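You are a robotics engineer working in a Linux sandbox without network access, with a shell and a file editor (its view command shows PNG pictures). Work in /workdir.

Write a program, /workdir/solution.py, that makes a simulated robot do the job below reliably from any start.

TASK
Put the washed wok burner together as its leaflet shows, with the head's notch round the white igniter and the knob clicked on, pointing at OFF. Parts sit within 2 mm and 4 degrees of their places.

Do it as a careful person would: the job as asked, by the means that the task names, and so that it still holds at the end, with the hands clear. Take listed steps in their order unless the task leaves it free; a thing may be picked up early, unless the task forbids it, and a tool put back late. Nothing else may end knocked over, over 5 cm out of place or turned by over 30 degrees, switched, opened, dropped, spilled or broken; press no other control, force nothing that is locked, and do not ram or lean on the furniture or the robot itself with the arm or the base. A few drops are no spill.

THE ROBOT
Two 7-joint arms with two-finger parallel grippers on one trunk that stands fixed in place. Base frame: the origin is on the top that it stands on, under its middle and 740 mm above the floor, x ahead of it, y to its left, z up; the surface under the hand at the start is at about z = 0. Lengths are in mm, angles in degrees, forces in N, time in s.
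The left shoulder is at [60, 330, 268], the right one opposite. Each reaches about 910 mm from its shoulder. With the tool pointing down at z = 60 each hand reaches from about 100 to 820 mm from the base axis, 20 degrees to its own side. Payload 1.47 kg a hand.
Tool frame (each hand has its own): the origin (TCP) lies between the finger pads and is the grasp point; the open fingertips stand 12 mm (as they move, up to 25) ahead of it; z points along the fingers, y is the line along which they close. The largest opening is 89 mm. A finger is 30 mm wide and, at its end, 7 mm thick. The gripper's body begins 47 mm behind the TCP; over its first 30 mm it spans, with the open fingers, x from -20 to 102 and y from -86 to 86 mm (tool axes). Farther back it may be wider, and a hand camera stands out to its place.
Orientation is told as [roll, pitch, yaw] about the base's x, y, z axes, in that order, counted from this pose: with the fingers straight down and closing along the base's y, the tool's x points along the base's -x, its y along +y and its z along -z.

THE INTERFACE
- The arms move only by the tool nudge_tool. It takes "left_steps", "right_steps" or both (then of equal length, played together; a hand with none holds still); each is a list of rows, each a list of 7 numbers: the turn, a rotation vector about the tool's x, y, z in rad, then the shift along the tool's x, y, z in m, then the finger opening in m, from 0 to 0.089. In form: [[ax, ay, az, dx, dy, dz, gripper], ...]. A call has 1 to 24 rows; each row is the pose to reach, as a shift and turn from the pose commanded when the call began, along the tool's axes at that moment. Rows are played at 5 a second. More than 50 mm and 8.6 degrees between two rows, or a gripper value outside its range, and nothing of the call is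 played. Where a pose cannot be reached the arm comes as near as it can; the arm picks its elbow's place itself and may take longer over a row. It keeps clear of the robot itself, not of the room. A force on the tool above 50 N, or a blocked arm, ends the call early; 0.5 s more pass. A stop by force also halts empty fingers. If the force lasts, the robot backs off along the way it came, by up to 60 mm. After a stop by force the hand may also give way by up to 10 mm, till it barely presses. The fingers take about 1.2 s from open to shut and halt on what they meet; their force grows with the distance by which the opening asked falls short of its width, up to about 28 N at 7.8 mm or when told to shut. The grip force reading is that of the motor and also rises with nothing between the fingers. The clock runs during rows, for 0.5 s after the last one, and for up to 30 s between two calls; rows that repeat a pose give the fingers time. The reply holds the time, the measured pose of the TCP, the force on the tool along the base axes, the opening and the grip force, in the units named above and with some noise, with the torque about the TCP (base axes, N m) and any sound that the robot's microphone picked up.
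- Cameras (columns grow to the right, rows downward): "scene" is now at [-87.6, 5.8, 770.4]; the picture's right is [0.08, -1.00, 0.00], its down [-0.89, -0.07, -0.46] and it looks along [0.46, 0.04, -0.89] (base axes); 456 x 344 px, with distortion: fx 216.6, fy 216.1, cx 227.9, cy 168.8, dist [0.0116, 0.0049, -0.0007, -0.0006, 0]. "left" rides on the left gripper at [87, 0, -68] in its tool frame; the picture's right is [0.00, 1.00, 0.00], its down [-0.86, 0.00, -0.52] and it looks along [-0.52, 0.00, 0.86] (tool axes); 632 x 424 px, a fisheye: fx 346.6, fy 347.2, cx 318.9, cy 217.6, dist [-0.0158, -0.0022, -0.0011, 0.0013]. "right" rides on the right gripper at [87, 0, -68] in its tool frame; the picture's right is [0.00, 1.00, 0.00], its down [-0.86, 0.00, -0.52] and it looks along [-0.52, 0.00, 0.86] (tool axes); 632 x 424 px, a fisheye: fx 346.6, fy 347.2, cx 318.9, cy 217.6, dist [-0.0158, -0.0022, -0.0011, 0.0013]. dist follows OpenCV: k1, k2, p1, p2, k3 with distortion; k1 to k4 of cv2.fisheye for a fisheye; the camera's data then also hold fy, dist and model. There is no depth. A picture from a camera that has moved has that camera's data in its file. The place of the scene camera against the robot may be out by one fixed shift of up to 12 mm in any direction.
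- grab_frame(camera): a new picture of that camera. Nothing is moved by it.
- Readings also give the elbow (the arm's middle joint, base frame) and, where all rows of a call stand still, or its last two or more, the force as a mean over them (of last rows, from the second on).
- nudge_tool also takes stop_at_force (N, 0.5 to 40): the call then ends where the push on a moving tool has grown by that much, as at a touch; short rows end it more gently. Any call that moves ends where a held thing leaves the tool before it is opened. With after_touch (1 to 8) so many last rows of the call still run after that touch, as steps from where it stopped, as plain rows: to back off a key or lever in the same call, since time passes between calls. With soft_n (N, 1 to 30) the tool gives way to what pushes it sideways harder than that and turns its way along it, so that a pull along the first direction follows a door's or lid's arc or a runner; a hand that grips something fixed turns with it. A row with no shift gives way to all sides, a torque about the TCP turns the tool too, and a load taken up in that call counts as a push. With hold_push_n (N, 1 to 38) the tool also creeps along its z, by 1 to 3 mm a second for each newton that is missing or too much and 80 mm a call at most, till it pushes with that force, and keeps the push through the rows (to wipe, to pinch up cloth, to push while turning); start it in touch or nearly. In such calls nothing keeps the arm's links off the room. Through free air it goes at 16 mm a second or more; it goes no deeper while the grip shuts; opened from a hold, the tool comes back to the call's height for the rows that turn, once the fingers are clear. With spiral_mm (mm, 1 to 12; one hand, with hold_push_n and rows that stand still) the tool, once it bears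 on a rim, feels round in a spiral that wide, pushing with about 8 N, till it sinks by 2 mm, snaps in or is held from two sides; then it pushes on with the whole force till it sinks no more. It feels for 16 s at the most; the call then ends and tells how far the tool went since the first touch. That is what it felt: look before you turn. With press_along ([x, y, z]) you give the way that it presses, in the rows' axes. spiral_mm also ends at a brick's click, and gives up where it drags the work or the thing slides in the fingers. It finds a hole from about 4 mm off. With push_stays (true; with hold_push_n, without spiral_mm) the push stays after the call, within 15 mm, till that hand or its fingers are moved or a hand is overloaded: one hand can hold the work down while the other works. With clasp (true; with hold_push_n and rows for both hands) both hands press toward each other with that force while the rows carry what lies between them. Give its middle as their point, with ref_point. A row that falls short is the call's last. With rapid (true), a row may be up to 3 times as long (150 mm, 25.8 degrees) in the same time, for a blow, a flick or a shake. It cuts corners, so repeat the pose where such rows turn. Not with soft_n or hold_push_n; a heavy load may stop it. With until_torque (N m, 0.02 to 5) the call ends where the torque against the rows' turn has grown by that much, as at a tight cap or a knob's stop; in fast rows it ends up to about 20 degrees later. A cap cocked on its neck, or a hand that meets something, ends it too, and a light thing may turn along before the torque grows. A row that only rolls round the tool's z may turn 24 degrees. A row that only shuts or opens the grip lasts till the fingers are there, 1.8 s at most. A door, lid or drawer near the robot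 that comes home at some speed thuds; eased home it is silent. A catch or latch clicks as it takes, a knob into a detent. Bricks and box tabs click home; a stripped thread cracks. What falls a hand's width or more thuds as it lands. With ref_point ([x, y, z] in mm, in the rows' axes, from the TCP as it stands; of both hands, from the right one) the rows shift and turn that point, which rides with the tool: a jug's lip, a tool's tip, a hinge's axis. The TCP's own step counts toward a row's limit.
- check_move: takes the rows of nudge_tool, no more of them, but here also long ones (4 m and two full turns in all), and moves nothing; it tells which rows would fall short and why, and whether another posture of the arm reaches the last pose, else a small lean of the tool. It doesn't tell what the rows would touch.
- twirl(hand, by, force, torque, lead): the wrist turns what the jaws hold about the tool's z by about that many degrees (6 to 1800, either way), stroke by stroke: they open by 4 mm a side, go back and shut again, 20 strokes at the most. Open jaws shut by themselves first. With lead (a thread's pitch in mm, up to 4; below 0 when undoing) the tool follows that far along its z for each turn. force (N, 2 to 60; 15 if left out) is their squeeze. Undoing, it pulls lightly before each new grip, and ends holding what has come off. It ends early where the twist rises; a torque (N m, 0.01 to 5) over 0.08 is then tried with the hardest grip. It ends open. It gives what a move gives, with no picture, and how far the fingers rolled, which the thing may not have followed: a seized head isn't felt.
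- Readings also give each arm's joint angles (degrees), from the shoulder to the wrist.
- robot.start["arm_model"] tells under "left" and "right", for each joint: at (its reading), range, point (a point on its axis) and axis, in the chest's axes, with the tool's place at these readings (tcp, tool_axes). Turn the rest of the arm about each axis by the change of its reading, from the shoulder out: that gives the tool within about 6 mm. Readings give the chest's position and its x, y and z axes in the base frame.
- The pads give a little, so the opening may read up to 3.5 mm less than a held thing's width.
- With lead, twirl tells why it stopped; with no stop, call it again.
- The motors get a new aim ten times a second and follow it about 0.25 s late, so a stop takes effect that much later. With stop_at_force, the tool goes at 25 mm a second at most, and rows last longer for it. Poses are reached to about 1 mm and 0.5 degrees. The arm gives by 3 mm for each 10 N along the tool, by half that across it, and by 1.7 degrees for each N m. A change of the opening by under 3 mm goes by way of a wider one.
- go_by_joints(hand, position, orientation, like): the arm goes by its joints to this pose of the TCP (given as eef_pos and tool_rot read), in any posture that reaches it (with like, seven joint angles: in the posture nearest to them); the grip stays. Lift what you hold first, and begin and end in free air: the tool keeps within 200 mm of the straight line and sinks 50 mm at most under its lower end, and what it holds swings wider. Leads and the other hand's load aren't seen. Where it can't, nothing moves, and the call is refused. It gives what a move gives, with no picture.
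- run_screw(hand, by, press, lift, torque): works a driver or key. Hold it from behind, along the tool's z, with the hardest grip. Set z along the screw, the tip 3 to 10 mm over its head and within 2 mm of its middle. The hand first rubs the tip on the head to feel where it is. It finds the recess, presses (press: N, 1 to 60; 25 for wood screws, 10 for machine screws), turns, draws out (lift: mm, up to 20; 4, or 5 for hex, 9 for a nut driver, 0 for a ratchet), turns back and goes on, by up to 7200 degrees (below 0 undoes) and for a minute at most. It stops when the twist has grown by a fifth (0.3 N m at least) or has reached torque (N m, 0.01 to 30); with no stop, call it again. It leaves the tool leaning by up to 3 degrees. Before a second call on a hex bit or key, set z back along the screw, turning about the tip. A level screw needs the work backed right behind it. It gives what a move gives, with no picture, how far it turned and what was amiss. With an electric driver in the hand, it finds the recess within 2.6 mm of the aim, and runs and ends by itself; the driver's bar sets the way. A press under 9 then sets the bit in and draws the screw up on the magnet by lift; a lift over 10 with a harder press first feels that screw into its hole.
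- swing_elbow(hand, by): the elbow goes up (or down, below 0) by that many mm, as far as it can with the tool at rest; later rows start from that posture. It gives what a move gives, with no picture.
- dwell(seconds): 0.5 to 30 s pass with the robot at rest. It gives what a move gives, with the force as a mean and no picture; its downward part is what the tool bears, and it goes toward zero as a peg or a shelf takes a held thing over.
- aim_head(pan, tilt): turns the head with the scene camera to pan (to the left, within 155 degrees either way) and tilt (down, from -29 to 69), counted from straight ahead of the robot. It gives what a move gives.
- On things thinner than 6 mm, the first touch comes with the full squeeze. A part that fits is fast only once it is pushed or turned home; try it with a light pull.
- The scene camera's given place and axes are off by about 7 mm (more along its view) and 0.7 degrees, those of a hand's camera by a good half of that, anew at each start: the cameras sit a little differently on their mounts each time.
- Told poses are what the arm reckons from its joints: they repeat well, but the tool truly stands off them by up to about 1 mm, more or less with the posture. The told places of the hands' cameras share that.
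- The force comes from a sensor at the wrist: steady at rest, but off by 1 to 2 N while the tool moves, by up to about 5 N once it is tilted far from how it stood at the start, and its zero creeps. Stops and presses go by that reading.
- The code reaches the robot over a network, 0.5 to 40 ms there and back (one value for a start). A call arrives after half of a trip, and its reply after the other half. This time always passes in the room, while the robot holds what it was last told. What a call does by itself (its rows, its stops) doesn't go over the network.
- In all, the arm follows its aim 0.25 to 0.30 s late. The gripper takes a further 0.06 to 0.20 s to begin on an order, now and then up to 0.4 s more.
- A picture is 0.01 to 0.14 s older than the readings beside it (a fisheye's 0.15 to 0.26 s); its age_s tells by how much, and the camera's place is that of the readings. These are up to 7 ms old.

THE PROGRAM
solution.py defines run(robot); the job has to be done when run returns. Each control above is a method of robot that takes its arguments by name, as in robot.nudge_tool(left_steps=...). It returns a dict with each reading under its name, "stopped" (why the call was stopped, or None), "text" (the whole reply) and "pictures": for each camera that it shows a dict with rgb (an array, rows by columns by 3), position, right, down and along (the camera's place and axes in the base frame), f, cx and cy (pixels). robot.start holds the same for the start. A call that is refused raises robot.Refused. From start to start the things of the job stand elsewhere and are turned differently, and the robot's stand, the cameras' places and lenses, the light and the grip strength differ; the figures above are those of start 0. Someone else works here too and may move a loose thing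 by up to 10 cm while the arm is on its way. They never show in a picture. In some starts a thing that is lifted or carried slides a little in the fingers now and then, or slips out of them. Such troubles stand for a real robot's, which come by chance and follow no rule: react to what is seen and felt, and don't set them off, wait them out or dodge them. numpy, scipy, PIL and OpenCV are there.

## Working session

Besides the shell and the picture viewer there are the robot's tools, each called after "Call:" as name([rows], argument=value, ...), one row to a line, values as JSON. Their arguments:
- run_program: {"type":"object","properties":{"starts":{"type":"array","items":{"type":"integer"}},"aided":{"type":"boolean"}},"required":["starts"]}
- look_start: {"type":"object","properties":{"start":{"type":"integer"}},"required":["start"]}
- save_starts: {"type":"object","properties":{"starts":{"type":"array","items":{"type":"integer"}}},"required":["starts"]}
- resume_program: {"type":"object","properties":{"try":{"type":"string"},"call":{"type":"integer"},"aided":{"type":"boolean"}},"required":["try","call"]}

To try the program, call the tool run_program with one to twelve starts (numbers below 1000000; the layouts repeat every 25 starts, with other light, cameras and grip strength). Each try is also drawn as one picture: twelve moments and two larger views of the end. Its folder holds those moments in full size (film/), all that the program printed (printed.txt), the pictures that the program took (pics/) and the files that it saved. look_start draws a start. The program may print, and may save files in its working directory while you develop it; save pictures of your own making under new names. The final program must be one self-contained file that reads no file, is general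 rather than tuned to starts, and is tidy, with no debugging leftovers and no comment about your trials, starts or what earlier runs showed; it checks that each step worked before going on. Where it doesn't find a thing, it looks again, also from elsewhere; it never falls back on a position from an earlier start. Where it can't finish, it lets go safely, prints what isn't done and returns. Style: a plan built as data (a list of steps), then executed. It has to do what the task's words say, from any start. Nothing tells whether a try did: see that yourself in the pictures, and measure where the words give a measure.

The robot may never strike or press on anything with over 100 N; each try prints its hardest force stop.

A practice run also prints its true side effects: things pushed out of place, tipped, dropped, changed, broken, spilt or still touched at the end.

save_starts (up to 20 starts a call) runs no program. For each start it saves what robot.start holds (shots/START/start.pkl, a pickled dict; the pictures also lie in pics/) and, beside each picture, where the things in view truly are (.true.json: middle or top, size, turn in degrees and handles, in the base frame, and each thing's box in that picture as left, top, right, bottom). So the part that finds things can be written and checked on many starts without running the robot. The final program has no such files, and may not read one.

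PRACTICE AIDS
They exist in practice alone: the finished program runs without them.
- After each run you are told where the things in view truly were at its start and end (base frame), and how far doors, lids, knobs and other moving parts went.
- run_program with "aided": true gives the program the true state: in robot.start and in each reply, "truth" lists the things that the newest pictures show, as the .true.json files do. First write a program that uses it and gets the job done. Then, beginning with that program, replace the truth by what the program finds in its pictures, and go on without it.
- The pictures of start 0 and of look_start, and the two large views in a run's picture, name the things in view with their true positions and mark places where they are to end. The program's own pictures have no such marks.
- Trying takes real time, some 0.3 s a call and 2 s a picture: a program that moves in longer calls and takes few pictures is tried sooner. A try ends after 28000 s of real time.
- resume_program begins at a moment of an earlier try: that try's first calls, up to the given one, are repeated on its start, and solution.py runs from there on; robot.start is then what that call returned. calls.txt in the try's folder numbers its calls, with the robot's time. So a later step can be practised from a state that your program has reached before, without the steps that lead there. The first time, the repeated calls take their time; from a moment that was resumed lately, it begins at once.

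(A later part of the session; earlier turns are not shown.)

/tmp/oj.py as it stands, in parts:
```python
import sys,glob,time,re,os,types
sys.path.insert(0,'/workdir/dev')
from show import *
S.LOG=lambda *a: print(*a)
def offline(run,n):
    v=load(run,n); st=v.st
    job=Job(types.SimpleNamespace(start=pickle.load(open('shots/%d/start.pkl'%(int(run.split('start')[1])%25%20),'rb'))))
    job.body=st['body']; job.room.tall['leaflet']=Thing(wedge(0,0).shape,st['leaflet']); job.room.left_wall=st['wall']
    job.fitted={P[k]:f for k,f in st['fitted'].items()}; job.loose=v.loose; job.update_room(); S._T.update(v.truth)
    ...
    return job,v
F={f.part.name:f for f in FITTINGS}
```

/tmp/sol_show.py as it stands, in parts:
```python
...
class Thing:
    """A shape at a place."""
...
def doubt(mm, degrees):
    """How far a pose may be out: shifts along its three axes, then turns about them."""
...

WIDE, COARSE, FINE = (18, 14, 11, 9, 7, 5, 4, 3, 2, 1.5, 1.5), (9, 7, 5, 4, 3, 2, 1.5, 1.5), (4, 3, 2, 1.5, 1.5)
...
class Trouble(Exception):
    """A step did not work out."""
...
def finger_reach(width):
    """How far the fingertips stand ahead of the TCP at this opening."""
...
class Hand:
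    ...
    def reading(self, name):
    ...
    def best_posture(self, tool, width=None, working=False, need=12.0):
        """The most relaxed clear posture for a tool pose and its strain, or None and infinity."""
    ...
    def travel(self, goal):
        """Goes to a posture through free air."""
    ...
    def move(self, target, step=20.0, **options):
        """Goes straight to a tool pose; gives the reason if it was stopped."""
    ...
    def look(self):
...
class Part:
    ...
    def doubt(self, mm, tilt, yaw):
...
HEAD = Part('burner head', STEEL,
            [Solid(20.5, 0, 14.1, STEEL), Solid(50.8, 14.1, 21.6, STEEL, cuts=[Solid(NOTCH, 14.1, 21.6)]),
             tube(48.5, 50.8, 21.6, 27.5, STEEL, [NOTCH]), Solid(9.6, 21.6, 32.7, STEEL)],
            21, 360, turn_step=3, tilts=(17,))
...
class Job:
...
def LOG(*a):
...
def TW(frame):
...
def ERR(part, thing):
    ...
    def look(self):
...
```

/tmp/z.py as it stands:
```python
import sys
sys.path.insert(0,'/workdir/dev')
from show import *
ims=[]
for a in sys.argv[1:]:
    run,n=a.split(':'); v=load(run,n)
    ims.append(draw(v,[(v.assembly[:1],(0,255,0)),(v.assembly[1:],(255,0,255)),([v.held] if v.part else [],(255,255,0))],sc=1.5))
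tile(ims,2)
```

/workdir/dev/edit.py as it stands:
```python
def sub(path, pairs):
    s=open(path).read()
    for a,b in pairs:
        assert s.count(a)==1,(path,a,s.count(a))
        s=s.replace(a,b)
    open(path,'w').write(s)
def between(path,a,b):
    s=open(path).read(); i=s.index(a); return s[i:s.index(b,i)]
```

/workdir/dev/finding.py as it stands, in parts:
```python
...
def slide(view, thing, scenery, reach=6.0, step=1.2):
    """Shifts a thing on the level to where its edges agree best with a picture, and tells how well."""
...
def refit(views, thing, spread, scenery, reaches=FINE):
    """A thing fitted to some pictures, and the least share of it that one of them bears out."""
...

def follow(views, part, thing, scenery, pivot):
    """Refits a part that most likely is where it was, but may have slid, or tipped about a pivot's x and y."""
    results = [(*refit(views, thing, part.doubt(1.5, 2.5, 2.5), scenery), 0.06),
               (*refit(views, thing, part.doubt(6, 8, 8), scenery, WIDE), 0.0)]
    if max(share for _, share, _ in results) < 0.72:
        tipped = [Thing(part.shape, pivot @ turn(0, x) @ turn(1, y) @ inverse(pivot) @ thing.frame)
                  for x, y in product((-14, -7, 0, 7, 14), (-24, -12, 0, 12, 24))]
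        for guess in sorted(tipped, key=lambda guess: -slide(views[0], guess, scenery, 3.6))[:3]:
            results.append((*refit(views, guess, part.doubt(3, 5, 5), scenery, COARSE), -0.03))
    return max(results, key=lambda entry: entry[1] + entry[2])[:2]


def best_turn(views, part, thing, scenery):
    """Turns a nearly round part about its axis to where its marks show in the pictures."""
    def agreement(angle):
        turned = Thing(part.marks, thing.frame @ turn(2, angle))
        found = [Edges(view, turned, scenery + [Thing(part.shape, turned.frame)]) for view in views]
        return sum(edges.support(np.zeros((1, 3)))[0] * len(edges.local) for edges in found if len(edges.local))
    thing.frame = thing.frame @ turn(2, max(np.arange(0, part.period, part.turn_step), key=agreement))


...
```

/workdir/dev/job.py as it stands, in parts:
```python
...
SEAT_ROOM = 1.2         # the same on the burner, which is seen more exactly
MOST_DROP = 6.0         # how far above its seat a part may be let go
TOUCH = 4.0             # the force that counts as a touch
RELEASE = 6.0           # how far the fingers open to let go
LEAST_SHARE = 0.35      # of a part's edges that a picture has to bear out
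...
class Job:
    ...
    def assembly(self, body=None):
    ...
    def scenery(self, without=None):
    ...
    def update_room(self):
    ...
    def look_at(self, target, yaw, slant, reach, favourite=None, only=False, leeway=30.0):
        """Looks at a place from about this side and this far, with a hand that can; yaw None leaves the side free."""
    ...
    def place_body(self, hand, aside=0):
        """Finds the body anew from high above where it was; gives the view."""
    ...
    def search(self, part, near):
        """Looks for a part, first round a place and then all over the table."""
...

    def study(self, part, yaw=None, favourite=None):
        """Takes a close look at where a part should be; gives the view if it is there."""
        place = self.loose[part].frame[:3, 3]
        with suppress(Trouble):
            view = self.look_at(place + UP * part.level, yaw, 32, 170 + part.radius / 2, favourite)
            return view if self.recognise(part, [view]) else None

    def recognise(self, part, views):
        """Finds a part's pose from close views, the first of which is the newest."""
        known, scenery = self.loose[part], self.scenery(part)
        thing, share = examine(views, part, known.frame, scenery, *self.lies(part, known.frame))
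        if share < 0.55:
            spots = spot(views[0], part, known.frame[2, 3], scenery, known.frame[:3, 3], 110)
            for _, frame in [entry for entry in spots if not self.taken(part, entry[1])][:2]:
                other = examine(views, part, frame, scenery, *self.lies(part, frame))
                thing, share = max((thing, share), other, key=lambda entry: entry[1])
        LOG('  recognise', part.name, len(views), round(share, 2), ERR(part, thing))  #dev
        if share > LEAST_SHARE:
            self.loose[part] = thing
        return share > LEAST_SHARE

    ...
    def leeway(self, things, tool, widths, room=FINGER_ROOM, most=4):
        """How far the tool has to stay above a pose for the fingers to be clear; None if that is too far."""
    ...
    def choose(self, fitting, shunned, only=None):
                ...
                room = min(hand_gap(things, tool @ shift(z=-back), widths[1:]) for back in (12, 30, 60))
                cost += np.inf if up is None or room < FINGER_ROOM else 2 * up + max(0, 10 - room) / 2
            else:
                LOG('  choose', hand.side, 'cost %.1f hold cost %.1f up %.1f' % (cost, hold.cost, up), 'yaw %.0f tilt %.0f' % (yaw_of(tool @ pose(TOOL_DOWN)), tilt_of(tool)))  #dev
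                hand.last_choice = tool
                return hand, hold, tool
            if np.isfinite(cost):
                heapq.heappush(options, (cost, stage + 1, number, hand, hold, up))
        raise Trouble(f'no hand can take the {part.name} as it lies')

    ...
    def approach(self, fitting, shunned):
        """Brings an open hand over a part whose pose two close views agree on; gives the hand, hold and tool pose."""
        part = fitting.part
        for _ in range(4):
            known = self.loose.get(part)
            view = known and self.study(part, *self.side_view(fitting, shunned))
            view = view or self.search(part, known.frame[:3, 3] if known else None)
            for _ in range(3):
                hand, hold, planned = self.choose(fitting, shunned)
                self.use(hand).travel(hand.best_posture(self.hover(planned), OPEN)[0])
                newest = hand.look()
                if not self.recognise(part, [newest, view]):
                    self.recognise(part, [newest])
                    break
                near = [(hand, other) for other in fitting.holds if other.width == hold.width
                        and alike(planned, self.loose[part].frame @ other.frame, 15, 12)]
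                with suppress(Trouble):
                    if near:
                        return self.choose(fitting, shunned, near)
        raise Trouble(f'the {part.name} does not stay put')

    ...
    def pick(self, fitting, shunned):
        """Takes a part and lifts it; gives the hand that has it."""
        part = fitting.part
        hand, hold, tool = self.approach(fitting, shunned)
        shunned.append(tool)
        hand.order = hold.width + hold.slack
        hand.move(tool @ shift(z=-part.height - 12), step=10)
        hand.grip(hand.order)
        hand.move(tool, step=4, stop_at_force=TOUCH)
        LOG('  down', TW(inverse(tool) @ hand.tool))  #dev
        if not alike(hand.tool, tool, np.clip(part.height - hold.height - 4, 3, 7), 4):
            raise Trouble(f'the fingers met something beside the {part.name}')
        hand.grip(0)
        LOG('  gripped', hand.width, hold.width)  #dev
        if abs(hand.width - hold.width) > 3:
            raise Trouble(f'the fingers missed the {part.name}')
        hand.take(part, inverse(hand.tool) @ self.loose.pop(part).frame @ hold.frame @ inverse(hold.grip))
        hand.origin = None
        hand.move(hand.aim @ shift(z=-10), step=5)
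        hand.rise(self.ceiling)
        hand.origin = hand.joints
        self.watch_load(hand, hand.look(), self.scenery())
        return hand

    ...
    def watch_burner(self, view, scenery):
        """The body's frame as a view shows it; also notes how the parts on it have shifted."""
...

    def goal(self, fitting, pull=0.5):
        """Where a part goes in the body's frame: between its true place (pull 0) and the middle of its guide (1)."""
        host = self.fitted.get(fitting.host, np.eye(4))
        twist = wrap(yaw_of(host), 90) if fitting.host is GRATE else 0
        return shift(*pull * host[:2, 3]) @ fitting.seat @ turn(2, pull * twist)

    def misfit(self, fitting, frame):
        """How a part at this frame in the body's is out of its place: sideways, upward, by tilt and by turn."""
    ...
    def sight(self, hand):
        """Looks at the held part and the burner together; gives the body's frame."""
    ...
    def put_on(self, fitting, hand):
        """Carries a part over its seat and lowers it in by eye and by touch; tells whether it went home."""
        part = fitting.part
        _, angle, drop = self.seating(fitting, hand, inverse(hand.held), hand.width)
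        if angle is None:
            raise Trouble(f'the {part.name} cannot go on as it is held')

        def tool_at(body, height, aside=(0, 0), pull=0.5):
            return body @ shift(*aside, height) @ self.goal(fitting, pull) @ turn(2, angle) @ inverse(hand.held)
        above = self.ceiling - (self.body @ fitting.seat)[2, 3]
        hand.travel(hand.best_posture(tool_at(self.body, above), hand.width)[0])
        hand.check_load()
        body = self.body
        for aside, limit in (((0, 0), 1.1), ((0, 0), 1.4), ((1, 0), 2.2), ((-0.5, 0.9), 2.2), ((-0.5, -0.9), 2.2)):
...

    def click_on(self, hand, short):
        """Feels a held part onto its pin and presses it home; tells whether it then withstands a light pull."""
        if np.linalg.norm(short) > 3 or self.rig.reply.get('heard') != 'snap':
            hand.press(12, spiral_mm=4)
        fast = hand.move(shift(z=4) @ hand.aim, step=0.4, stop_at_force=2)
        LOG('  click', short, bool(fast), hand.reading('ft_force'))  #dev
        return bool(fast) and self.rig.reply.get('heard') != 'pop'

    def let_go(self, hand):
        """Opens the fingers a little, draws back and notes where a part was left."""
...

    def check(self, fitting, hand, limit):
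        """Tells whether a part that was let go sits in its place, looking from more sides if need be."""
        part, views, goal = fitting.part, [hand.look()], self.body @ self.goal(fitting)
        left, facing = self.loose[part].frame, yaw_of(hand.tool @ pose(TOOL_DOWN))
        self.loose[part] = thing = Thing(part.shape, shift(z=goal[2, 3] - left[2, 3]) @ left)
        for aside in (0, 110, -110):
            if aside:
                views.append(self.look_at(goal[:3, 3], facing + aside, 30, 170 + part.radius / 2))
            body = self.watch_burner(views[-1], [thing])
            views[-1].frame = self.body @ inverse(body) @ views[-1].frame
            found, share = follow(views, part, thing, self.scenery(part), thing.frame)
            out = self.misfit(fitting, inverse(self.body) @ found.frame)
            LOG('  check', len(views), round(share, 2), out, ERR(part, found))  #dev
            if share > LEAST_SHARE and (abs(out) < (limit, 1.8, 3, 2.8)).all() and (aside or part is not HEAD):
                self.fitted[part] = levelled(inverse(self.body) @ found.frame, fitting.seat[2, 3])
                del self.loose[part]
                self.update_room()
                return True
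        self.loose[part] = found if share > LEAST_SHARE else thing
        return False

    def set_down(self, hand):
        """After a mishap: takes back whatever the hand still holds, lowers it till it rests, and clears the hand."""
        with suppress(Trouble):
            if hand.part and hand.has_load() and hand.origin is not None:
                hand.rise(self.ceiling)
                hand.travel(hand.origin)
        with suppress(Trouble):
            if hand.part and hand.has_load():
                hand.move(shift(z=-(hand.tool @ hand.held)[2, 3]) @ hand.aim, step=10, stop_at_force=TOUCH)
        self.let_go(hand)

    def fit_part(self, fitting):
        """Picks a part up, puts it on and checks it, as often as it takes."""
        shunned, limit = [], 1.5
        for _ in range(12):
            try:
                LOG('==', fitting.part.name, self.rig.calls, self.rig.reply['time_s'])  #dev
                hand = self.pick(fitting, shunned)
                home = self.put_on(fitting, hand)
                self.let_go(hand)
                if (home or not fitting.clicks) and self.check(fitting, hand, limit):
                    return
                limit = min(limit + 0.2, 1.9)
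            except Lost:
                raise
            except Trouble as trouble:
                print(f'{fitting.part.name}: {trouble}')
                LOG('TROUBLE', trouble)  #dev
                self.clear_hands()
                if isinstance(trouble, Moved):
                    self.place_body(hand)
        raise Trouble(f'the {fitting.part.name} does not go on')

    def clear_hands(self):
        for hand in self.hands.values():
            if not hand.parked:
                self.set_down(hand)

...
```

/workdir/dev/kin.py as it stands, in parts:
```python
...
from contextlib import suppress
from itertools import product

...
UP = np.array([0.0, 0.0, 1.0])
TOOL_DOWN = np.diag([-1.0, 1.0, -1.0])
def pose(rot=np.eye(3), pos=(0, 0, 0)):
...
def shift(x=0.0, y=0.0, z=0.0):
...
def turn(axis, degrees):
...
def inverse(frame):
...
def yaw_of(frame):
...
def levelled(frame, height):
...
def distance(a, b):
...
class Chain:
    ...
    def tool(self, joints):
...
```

```bash
cd /workdir; python3 - <<'E'
import re,glob,numpy as np,collections
np.set_printoptions(precision=2,suppress=True,linewidth=200)
d=collections.defaultdict(list)
for f in sorted(glob.glob('runs/016_*/log.txt')):
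    cur=None; seq=[]
    for l in open(f):
        m=re.search(r'== (.*) \d+ [\d.]+',l)
        if m: cur=m.group(1); seq=[]
        m=re.search(r'lowered drop ([\d.]+) (\w+) seen \[(.*?)\]',l)
        if m: v=[float(x) for x in m.group(3).split()]; seq.append('%.1f%s'%(v[0],'^' if v[1]>max(float(m.group(1))+1.2,2.6) else '')); drop=m.group(1)
        m=re.search(r'check 1 [\d.]+ \[(.*?)\]',l)
        if m: d[cur].append('%s>%.1f'%(','.join(seq),float(m.group(1).split()[0]))+('(d%s)'%drop if float(drop)>0 else ''))
for k in d: print('%-18s'%k,'  '.join(d[k]))
E
grep -h -E "click|EXTRA" runs/016_*/log.txt | cut -c1-120 | head -50
```

```text
drip pan           0.9>0.8  1.0>0.9  0.5>0.4  1.1,0.2>0.1  0.1>0.2  0.6>0.5  0.1>0.2  0.5>0.4  0.1>0.1  1.0>0.1  0.8>0.7  0.7>0.7
burner head        0.7>0.5  0.4>0.2  0.3>0.3  0.2>0.3  0.7>0.7  0.7>0.6  0.3>0.2  0.2>0.1  0.5>0.4  0.6>0.7  0.3>0.5  0.3>0.3
brass flame ring   0.5>0.5(d3.5)  0.6>0.8(d2.5)  0.7>0.8(d3.5)  0.6>0.8  0.6>1.2(d3.5)  0.8>0.7(d3.0)  0.6>0.8(d0.5)  0.6>0.9(d2.5)  0.7>0.7(d2.5)  1.1>1.1(d3.0)  0.7>0.8(d3.5)  0.4>0.6(d2.5)
black ring cover   0.8>0.6(d2.0)  0.7>0.6(d2.0)  0.9>0.9(d2.0)  1.1>0.8  1.3,1.5,1.9>2.0  1.1,1.3>1.6  0.4>0.7(d2.5)  1.3,1.2>1.3  1.1,1.2>1.1(d1.5)  0.8>0.9(d1.5)  1.4,1.4>0.9  0.9>1.1(d2.5)  0.7>1.1(d3.0)
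brass flame crown  1.1,1.1>1.0  0.3>0.4  1.3,0.8>0.6  0.6>0.7  0.8>1.2  1.1>1.7  1.2,1.4,1.9^,2.0>1.9  0.8>0.6  1.0>0.9  1.2,1.1>1.1  0.7>1.0  0.7>0.9
black burner cap   0.7>0.5  1.3,1.0>0.9  1.0>0.9  0.8>0.4  1.7,1.2>0.7  1.2,1.2>0.8  0.8>0.5  1.0>0.9  1.4,0.4>0.6  1.1,1.8,1.9>1.5  1.0>0.9
square grate       0.8>0.4  0.3>0.3  0.5>0.5  0.5>0.2  0.6>0.4  1.0>0.7  0.9>1.0  0.3>0.5  0.1>0.7  0.9>1.0  0.6>0.8
wok ring           1.2,0.9>1.1  1.1,1.2>0.9  0.4>0.7  0.8>0.5  0.6>1.1  0.7>0.6  0.7>0.6  0.7>0.9  1.1,1.3>1.6  0.8>0.7
gas knob           >4.5  >1.4  >0.8  >1.2  >1.9  >0.3  >0.1  >1.1  >1.4  >0.6
[350 p73] EXTRA {'the right tool went since the first touch': [1.3, 0.1, -1.4], 'heard': 'snap'}
[351 p73]   click [-0.73  0.14 -7.12] True [ 1.4  0.4 -0.4]
[339 p71] EXTRA {'heard': 'snap'}
[340 p71]   click [0.37 0.02 0.26] True [-0.2 -0.6 -0.1]
[328 p69] EXTRA {'the left tool went since the first touch': [1.2, 0.1, -0.7], 'heard': 'snap'}
[329 p69]   click [  3.27  -0.14 -10.96] True [ 2.  -0.2  0. ]
[377 p75] EXTRA {'heard': 'snap'}
[378 p75]   click [ 0.11 -0.03  0.31] True [-0.3  1.1 -0.8]
[326 p70] EXTRA {'heard': 'snap'}
[327 p70]   click [ 1.43 -0.04  0.49] True [ 0.4  0.4 -0.5]
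[328 p69] EXTRA {'the right tool went since the first touch': [-1.5, -0.8, -11.3], 'heard': 'snap'}
[329 p69]   click [ -1.84  -0.09 -12.52] True [0.3 0.  0. ]
[145 p32] EXTRA {'heard': 'thud'}
[379 p76] EXTRA {'the right tool went since the first touch': [0.3, -1.0, -11.2], 'heard': 'snap'}
[380 p76]   click [ -0.17   0.17 -12.1 ] True [0.9 0.3 0.2]
[344 p73] EXTRA {'heard': 'snap'}
[345 p73]   click [ 0.35 -0.54  0.43] True [-0.3 -0.3 -0.4]
[348 p74] EXTRA {'the left tool went since the first touch': [-0.3, 0.2, -0.8], 'heard': 'snap'}
[349 p74]   click [-0.4   0.07 -9.92] True [ 0.4 -0.8  0.1]
[365 p72] EXTRA {'heard': 'snap'}
[366 p72]   click [-0.88 -0.02 -0.58] True [ 0.7 -0.6  0.9]
```

```bash
cd /workdir; for s in 10 19 11; do grep -A30 "== gas knob" runs/016_start$s/log.txt | grep -E "check|burner|held|felt|entry" | cut -c1-170; done; python3 /tmp/z.py 016_start10:72 016_start10:73 016_start10:74 016_start19:70
```

```text
[342 p72]   held 0.73 change [ 0.04 -1.05  0.02 -0.43  0.82 -0.27] at [ 224.7 -396.8  150.4] t0.5 y27.3 | ERR [1.8 0.3 0.4] yaw 0.3 true tilt 0
[347 p73]   held 0.46 change [-1.15  0.51 -1.36  0.63  8.72 -0.35] at [261.2 -19.   81.7] t8.5 y1.6 | ERR [3.2 1.  5.6] yaw -0.4 true tilt 0
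[347 p73]   burner [0.65 0.58 0.   0.22 0.6  0.   0.   0.35 0.63] [ 0.23 -0.3   0.61  0.01 -0.04 -0.02] [[0.4, 0.7], [-0.7, 0.1], [0.1, 0.1], [0.3, 0.4], [0.1, 0.3], [0.2
[348 p73]   entry [-0.58 -0.02 -1.82  0.13 -0.13  0.04]
[349 p73]   felt [0.63 7.12 0.32 0.05]
[350 p73] STOPPED nudge_tool stopped in row 4 (right hand): it sank and bears again, or is held from two sides; the commanded pose is now the measured one
[357 p74]   burner [0.78 0.54 0.24 0.01 0.66 0.   0.   0.75 0.72] [ 0.2  -0.39  0.58 -0.08  0.04 -0.03] [[0.8, 0.7], [-0.7, 0.3], [0.1, 0.1], [0.4, 0.5], [0.1, 0.3], [0.2
[357 p74]   check 1 0.7 [ 4.49 -6.75  3.52  0.4 ] at [258.  -19.6  50.2] t3.3 y1.5 | ERR [-2.3  0.9 -6.8] yaw -0.5 true tilt 0
[360 p75]   burner [0.5  0.08 0.21 0.62 0.73 0.47 0.33 0.75 0.47] [ 0.51 -0.16  0.49 -0.   -0.1  -0.17] [[0.8, 0.7], [-0.5, 0.2], [0.2, 0.3], [0.7, 0.3], [0.4, 0.2], [0.9
[360 p75]   check 2 0.58 [0.74 0.58 0.53 0.12] at [263.2 -18.9  57.6] t0.6 y2.0 | ERR [2.1 1.2 0.6] yaw 0.0 true tilt 0
[320 p69]   held 0.81 change [-0.44 -0.42 -0.84  0.22  0.04 -0.38] at [ 240.3 -196.4  149.6] t0.9 y-111.3 | ERR [ 0.1 -0.3 -0.4] yaw -0.3 true tilt 0
[324 p70]   held 0.79 change [-0.85  1.13  0.19 -0.33  0.56 -0.49] at [223.2  82.   84. ] t0.8 y-0.6 | ERR [ 0.4 -0.9  0. ] yaw -0.6 true tilt 1
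[324 p70]   burner [0.33 0.22 0.04 0.15 0.26 0.   0.   0.3  0.17] [ 0.58 -0.81 -0.25 -0.1  -0.05  0.3 ] [[1.1, -1.3], [1.2, -0.7], [0.1, -0.1], [-0.1, 0.7], [0.6, -0.7], 
[325 p70]   entry [ 0.74 -0.23 -0.41  0.03 -0.24 -0.07]
[326 p70]   felt [ 1.41 -0.48  0.04  0.17]
[333 p71]   burner [0.51 0.05 0.32 0.37 0.66 0.   0.   0.8  0.72] [ 0.98 -1.63 -0.38 -0.09 -0.1  -0.09] [[1.1, -1.2], [1.2, -0.8], [0.2, -0.2], [-0.0, 0.4], [0.6, -0.7], 
[333 p71]   check 1 0.74 [1.95 1.18 1.   0.85] at [225.9  80.7  58.7] t1.0 y-0.8 | ERR [-0.3  0.9  1.7] yaw -1.8 true tilt 0
[336 p72]   burner [0.51 0.06 0.05 0.28 0.56 0.42 0.31 0.73 0.45] [ 1.45 -1.54  0.12 -0.   -0.12 -0.17] [[1.1, -1.2], [1.2, -0.8], [0.3, -0.6], [0.2, 0.1], [0.6, -0.8], [
[336 p72]   check 2 0.67 [1.62 1.05 0.85 0.44] at [225.5  80.9  58.6] t0.8 y-0.4 | ERR [-0.6  1.   1.6] yaw -1.4 true tilt 0
[340 p73]   burner [0.35 0.   0.38 0.27 0.45 0.   0.16 0.55 0.64] [ 0.95 -0.86 -0.26 -0.16 -0.13 -0.2 ] [[1.1, -1.2], [1.2, -1.0], [0.3, -0.4], [0.3, 0.0], [0.6, -0.8], [
[340 p73]   check 3 0.65 [1.45 0.59 0.67 0.25] at [225.3  80.3  58.1] t0.7 y-0.2 | ERR [-0.7  0.5  1.1] yaw -1.2 true tilt 0
[332 p70]   held 0.76 change [-0.33 -0.03 -0.9   0.32  0.4   0.21] at [ 299.9 -311.8  149.8] t0.2 y-70.4 | ERR [-0.1 -0.9 -1.2] yaw -0.4 true tilt 0
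[337 p71]   held 0.69 change [-0.6  -0.63  1.47 -0.3   0.12 -0.4 ] at [201.9  23.2  85.3] t0.5 y-2.8 | ERR [ 1.  -1.7  0.3] yaw -0.8 true tilt 0
[337 p71]   burner [0.73 0.43 0.25 0.35 0.66 0.   0.   0.44 0.49] [ 0.83 -1.14  0.13 -0.12 -0.04  0.04] [[-0.1, 1.3], [0.6, 0.1], [0.3, 0.1], [0.3, 0.2], [0.6, -0.2], [0.
[338 p71]   entry [ 0.28  0.17 -0.04 -0.09  0.07 -0.05]
[339 p71]   felt [ 0.21 -0.25  0.23  0.05]
[346 p72]   burner [0.79 0.51 0.3  0.23 0.75 0.   0.47 0.69 0.67] [ 1.07 -1.18 -0.1  -0.13  0.03  0.11] [[-0.3, 1.3], [0.6, 0.1], [0.3, 0.1], [0.4, 0.3], [0.6, -0.2], [0.
[346 p72]   check 1 0.53 [1.36 0.13 2.61 1.42] at [202.4  22.7  57.6] t2.7 y-0.9 | ERR [-0.3 -0.7  0.6] yaw 1.1 true tilt 0
```

View /tmp/m.png

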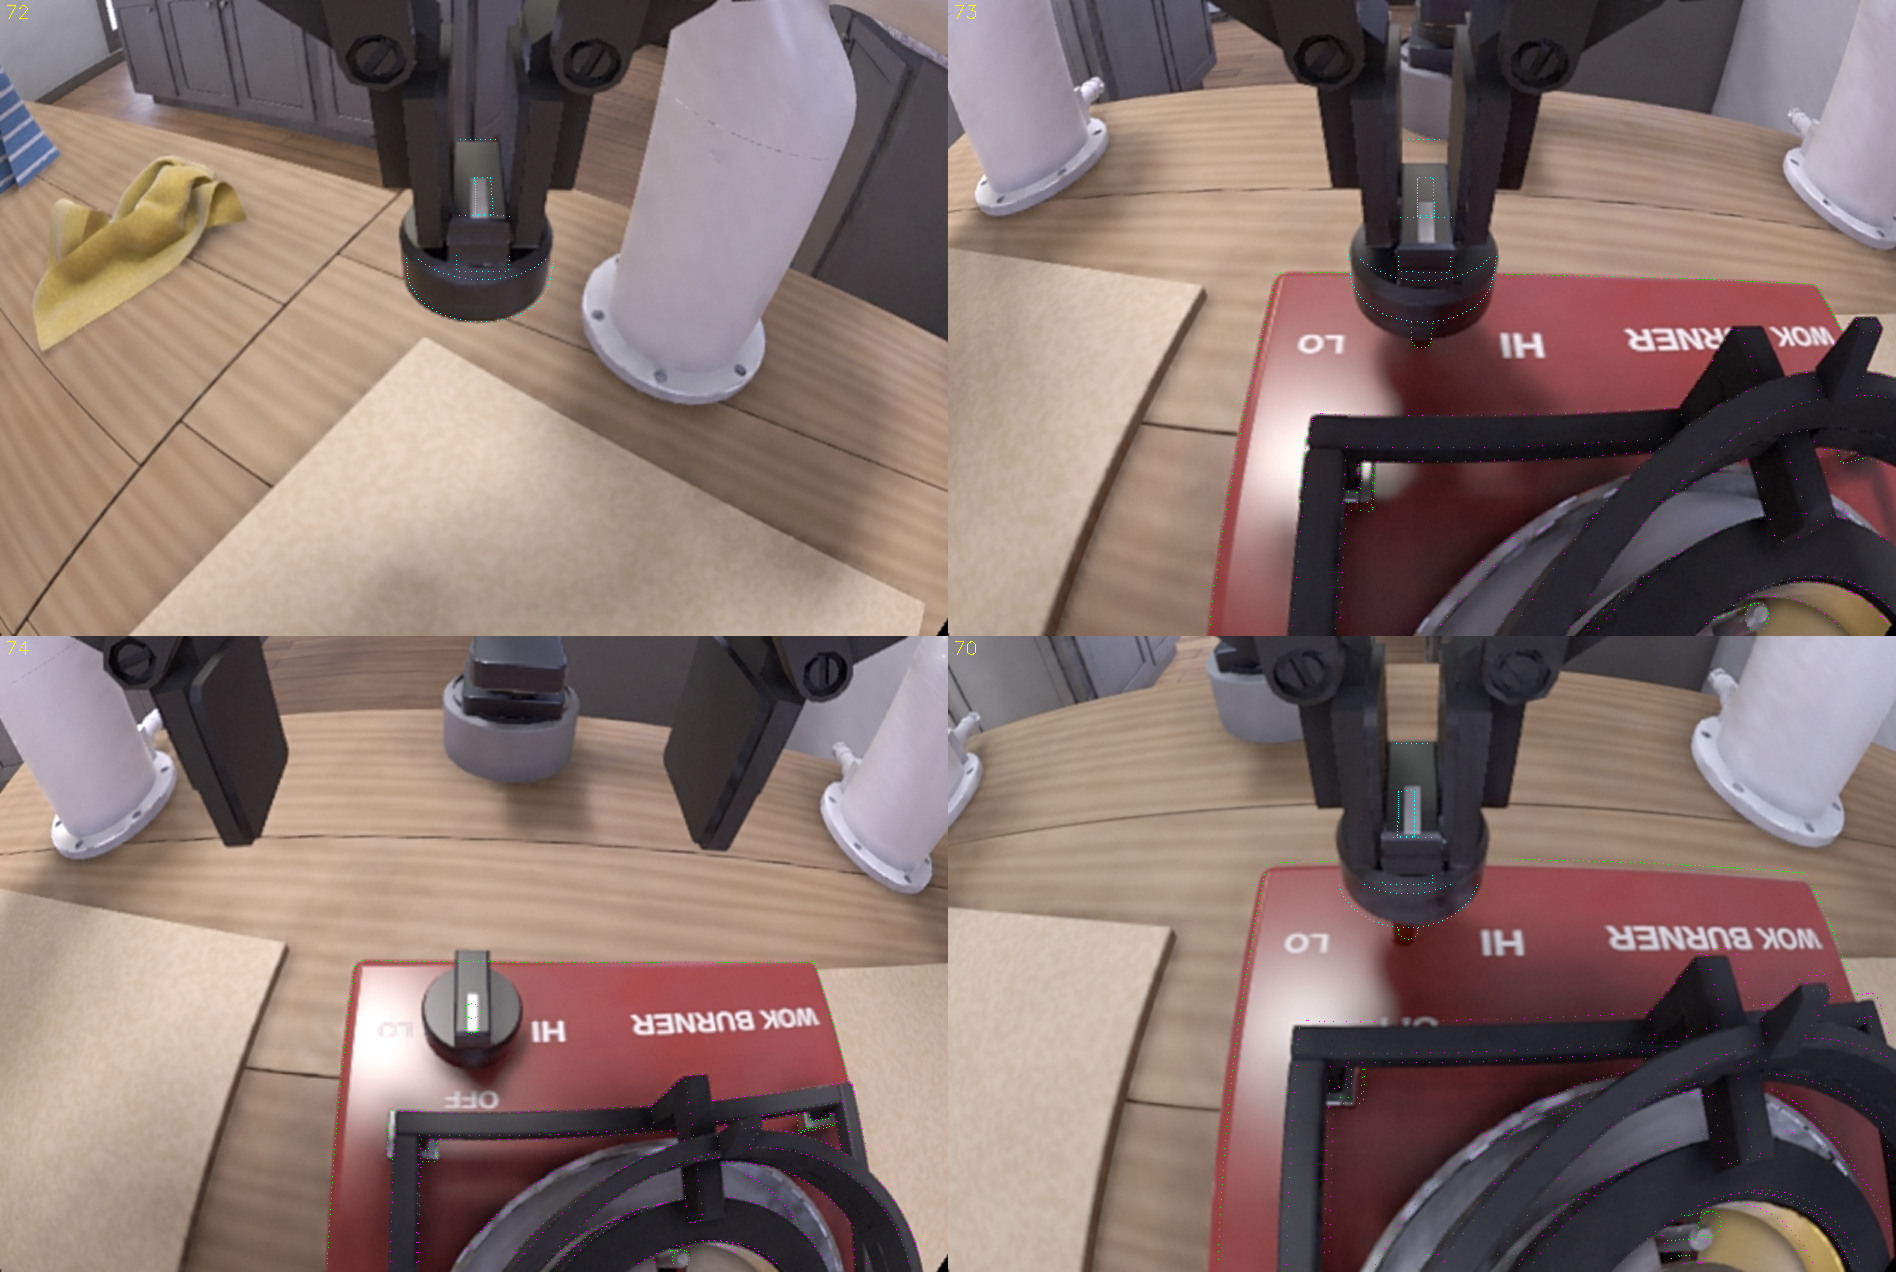

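```bash
cd /workdir; python3 - <<'E'
import sys; sys.path.insert(0,'dev')
from edit import *
sub('dev/finding.py',[(between('dev/finding.py','def follow(','def best_turn('),'''def follow(views, part, thing, scenery, pivot):
    """Refits a part that most likely is where it was, but may have slid down, or tipped about a pivot's x and y."""
    results = [(*refit(views, thing, part.doubt(1.5, 2.5, 2.5), scenery), 0.06),
               (*refit(views, thing, part.doubt(6, 8, 8), scenery, WIDE), 0.0)]
    if max(share for _, share, _ in results) < 0.72:
        slides = [shift(z=-down) for down in (2.5, 5, 7.5, 10)]
        tips = [pivot @ turn(0, x) @ turn(1, y) @ inverse(pivot) for x, y in product((-14, -7, 0, 7, 14), (-24, -12, 0, 12, 24))]
        for motions, count in ((slides, 2), (tips, 3)):
            guesses = [Thing(part.shape, motion @ thing.frame) for motion in motions]
            for guess in sorted(guesses, key=lambda guess: -slide(views[0], guess, scenery, 3.6))[:count]:
                results.append((*refit(views, guess, part.doubt(3, 5, 5), scenery, COARSE), -0.03))
    return max(results, key=lambda entry: entry[1] + entry[2])[:2]


''')])
sub('dev/kin.py',[("from itertools import product","from itertools import cycle, product")])
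sub('dev/job.py',[
("def goal(self, fitting, pull=0.5):","def goal(self, fitting, pull):"),
(between('dev/job.py','        def tool_at(','    def click_on('),'''        def tool_at(height, pull=0.3, aside=(0, 0)):
            return body @ shift(*aside, height) @ self.goal(fitting, pull) @ turn(2, angle) @ inverse(hand.held)
        body, aside, asides = self.body, (0, 0), cycle([(0, 0), (1, 0), (-0.5, 0.9), (-0.5, -0.9)])
        hand.travel(hand.best_posture(tool_at(self.ceiling - (body @ fitting.seat)[2, 3]), hand.width)[0])
        for tries, limit in enumerate(np.linspace(0.9, 1.8, 7)):
            if tries:
                hand.move(shift(z=fitting.depth + 3) @ hand.aim, step=5)
            hand.move(tool_at(fitting.depth + 14), step=5, stop_at_force=2 * TOUCH)
            body = self.sight(hand)
            hand.move(tool_at(fitting.depth + 3, 1, aside), step=5, stop_at_force=2 * TOUCH)
            LOG('  entry', TW(inverse(hand.aim) @ hand.tool))  #dev
            drop = self.leeway(self.assembly(body), tool_at(0), (hand.width, hand.width + RELEASE), SEAT_ROOM, MOST_DROP)
            drop = MOST_DROP if drop is None else drop
            hand.move(tool_at(drop or -2), step=2, stop_at_force=TOUCH)
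            LOG('  felt', self.misfit(fitting, inverse(body) @ hand.tool @ hand.held))  #dev
            if fitting.clicks and self.click_on(hand, distance(tool_at(0), hand.tool)):
                return True
            body = self.sight(hand)
            good = self.misfit(fitting, inverse(body) @ hand.tool @ hand.held) < (limit, max(drop + 1.2, 2.6), 3, limit + 0.8)
            LOG('  lowered', 'drop', drop, 'seen', self.misfit(fitting, inverse(body) @ hand.tool @ hand.held), hand.reading('ft_force'))  #dev
            if good.all() and not fitting.clicks:
                return True
            aside = (0, 0) if good[1] else next(asides)
        return False

'''),
("if np.linalg.norm(short) > 3 or","if short > 3 or"),
(between('dev/job.py','    def check(','    def set_down('),'''    def check(self, fitting, limit, hand=None):
        """Tells whether a part that was let go sits in its place, seen first from the hand above it, then from other sides."""
        part, views, goal = fitting.part, [], self.body @ fitting.seat
        facing = yaw_of(hand.tool @ pose(TOOL_DOWN)) if hand else 180
        self.loose[part] = thing = Thing(part.shape, levelled(self.loose[part].frame, goal[2, 3]))
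        for aside in (0, 110, -110):
            views.append(self.close_view(part, goal, facing + aside) if aside or not hand else hand.look())
            body = self.watch_burner(views[-1], [thing])
            views[-1].frame = self.body @ inverse(body) @ views[-1].frame
            found, share = follow(views, part, thing, self.scenery(part), thing.frame)
            out = self.misfit(fitting, inverse(self.body) @ found.frame)
            LOG('  check', len(views), round(share, 2), out, ERR(part, found))  #dev
            if share > LEAST_SHARE and (abs(out) < (limit, 1.8, 3, 2.8)).all() and (aside or part is not HEAD):
                self.fitted[part] = levelled(inverse(self.body) @ found.frame, fitting.seat[2, 3])
                del self.loose[part]
                self.update_room()
                return True
        self.loose[part] = found if share > LEAST_SHARE else thing
        return False

'''),
(between('dev/job.py','    def study(','    def recognise('),'''    def close_view(self, part, frame, yaw, favourite=None):
        return self.look_at(frame[:3, 3] + UP * part.level, yaw, 32, 170 + part.radius / 2, favourite)

    def study(self, part, yaw=None, favourite=None):
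        """Takes a close look at where a part should be; gives the view if it is there."""
        with suppress(Trouble):
            view = self.close_view(part, self.loose[part].frame, yaw, favourite)
            return view if self.recognise(part, [view]) else None

'''),
(between('dev/job.py','    def fit_part(','    def clear_hands('),'''    def fit_part(self, fitting):
        """Picks a part up, puts it on and checks it, as often as it takes."""
        part, shunned, limit = fitting.part, [], 2.0 if fitting.clicks else 1.5
        for _ in range(12):
            try:
                LOG('==', part.name, self.rig.calls, self.rig.reply['time_s'])  #dev
                hand = self.pick(fitting, shunned)
                home = self.put_on(fitting, hand)
                self.let_go(hand)
                if (home or not fitting.clicks) and self.check(fitting, limit, hand):
                    return
                limit = min(limit + 0.2, 2.0)
            except Lost:
                raise
            except Trouble as trouble:
                print(f'Trying again with the {part.name}, as {trouble}.')
                LOG('TROUBLE', trouble)  #dev
                self.clear_hands()
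                if isinstance(trouble, Moved):
                    self.place_body(hand)
                near = part in self.loose and distance(self.loose[part].frame, self.body @ fitting.seat) < 8
                if near and not fitting.clicks and self.check(fitting, min(limit + 0.2, 2.0)):
                    return
        raise Trouble(f'the {part.name} does not go on')

'''),
("f'the {part.name} cannot go on as it is held'","'it cannot go on as it is held'"),
("f'the fingers met something beside the {part.name}'","'the fingers met something beside it'"),
("f'the fingers missed the {part.name}'","'the fingers missed it'"),
("f'no hand can take the {part.name} as it lies'","'no hand can take it as it lies'"),
("f'the {part.name} does not stay put'","'it does not stay put'"),
])
E
cat > /tmp/th.py <<'E'
exec(open('/tmp/oj.py').read())
for a in sys.argv[1:]:
    run,n=a.split(':'); job,v=offline(run,n)
    pivot=v.tool@shift(z=finger_reach(v.reply[v.side+'_grip_width'])-4)
    t=time.time(); th,sh=follow([v],v.part,v.held,job.scenery(),pivot); print(a,v.part.name,round(sh,2),TW(inverse(v.held.frame)@th.frame),ERR(v.part,th),time.time()-t)
E
python3 /tmp/th.py 016_start10:73 016_start13:39; grep -h "held" runs/016_*/log.txt | python3 -c "
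import sys,re,numpy as np
for l in sys.stdin:
    m=re.search(r'held ([\d.]+) change \[(.*?)\].*ERR \[(.*?)\] yaw (\S+) true tilt (\d+)',l); t=re.search(r' t([\d.]+) y',l)
    if not m: continue
    e=np.array([float(x) for x in m.group(3).split()])
    if float(m.group(1))<0.45 or abs(e[2])>1.8 or abs(float(t.group(1))-int(m.group(5)))>2 or np.hypot(*e[:2])>2.8: print(l[:170].strip())
"
```

```text
016_start10:73 gas knob 0.62 [-0.26  0.53 -6.88  0.31 -0.39 -0.39] at [262.1 -18.9  76.2] t0.7 y1.6 | ERR [1.9 1.  0.2] yaw -0.4 true tilt 0 0.522193431854248
016_start13:39 brass flame ring 0.79 [-0.06 -0.39 -4.68 -2.07 -0.41  0.  ] at [373.7  48.8  92.5] t2.1 y42.8 | ERR [ 0.4 -0.1 -0. ] yaw 0.0 true tilt 2 0.08073019981384277
[347 p73]   held 0.46 change [-1.15  0.51 -1.36  0.63  8.72 -0.35] at [261.2 -19.   81.7] t8.5 y1.6 | ERR [3.2 1.  5.6] yaw -0.4 true tilt 0
[325 p69]   held 0.7 change [ 1.53 -0.28  0.97  0.41  2.42 -0.53] at [227.9  29.2  85.5] t2.4 y-0.8 | ERR [0.5 0.1 0.5] yaw -0.8 true tilt 0
[325 p69]   held 0.38 change [ 0.03 -0.13  0.64  0.98 -1.15 -0.1 ] at [191.8 -33.7  83.5] t1.7 y3.4 | ERR [-1.5 -0.9  0.5] yaw -0.6 true tilt 1
[235 p51]   held 0.77 change [-1.21 -0.92 -3.19  0.91 -2.22  0.  ] at [363.6  94.4 102. ] t2.4 y-136.7 | ERR [ 0.7  1.6 -2. ] yaw 0.0 true tilt 0
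[363 p72]   held 0.35 change [-0.24 -0.94 -0.19  0.65 -1.   -0.23] at [238.8 -21.1  82.9] t1.1 y1.6 | ERR [ 0.6 -0.3 -0.1] yaw -0.4 true tilt 1
```

```bash
cd /workdir && ls dev runs 2>/dev/null | head -100 && wc -l dev/*.py && cat dev/build.py
```

```text
dev:
base0.py
build.py
camlib.py
col.py
crop.py
devtools.py
edit.py
finding.py
id2.py
id3.py
id4.py
id_body.py
id_parts.py
ident.py
job.py
kin.py
kin_test.py
mont.py
motion.py
motion_old.py
parts.py
reach.py
restore.py
show.py
solids.py
t_cal.py
t_find.py
t_like.py
t_plan.py
vision.py
x3.py
x4.py
x5.py
x6.py
x7.py
x8.py

runs:
013_start0
013_start1
013_start17
014_start0
014_start14
014_start15
014_start16
014_start17
014_start2
014_start3
014_start4
014_start5
014_start7
014_start8
014_start9
015_start0
016_start10
016_start11
016_start12
016_start13
016_start18
016_start19
016_start26
016_start28
016_start32
016_start33
016_start5
016_start6
    62 dev/base0.py
    12 dev/build.py
    26 dev/camlib.py
    30 dev/col.py
    14 dev/crop.py
    45 dev/devtools.py
     8 dev/edit.py
   122 dev/finding.py
    23 dev/id2.py
    13 dev/id3.py
    29 dev/id4.py
    16 dev/id_body.py
    44 dev/id_parts.py
   112 dev/ident.py
   530 dev/job.py
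   150 dev/kin.py
    15 dev/kin_test.py
    19 dev/mont.py
   311 dev/motion.py
   225 dev/motion_old.py
   115 dev/parts.py
    35 dev/reach.py
    12 dev/restore.py
    33 dev/show.py
   147 dev/solids.py
    26 dev/t_cal.py
    22 dev/t_find.py
     8 dev/t_like.py
    40 dev/t_plan.py
   217 dev/vision.py
    23 dev/x3.py
    80 dev/x4.py
    91 dev/x5.py
    19 dev/x6.py
    16 dev/x7.py
    16 dev/x8.py
  2706 total
"""python3 dev/build.py [dev] [extra modules]: joins the modules into solution.py"""
import sys,re
dev='dev' in sys.argv[1:]
mods='kin solids vision motion parts finding job'.split()+(['devtools'] if dev else [])+[a for a in sys.argv[1:] if a!='dev' and not a.endswith('.py')]
out=[]
for m in mods:
    s=open('/workdir/dev/%s.py'%m).read()
    s=re.sub(r'^from (kin|solids|vision|motion|parts|finding|job|devtools) import \*\n','',s,flags=re.M)
    if not dev: s=re.sub(r'^.*#dev\n','',s,flags=re.M)
    out.append(s.strip('\n'))
target=([a for a in sys.argv[1:] if a.endswith('.py')]+['/workdir/solution.py'])[0]
open(target,'w').write('\n\n\n'.join(out)+'\n')
```

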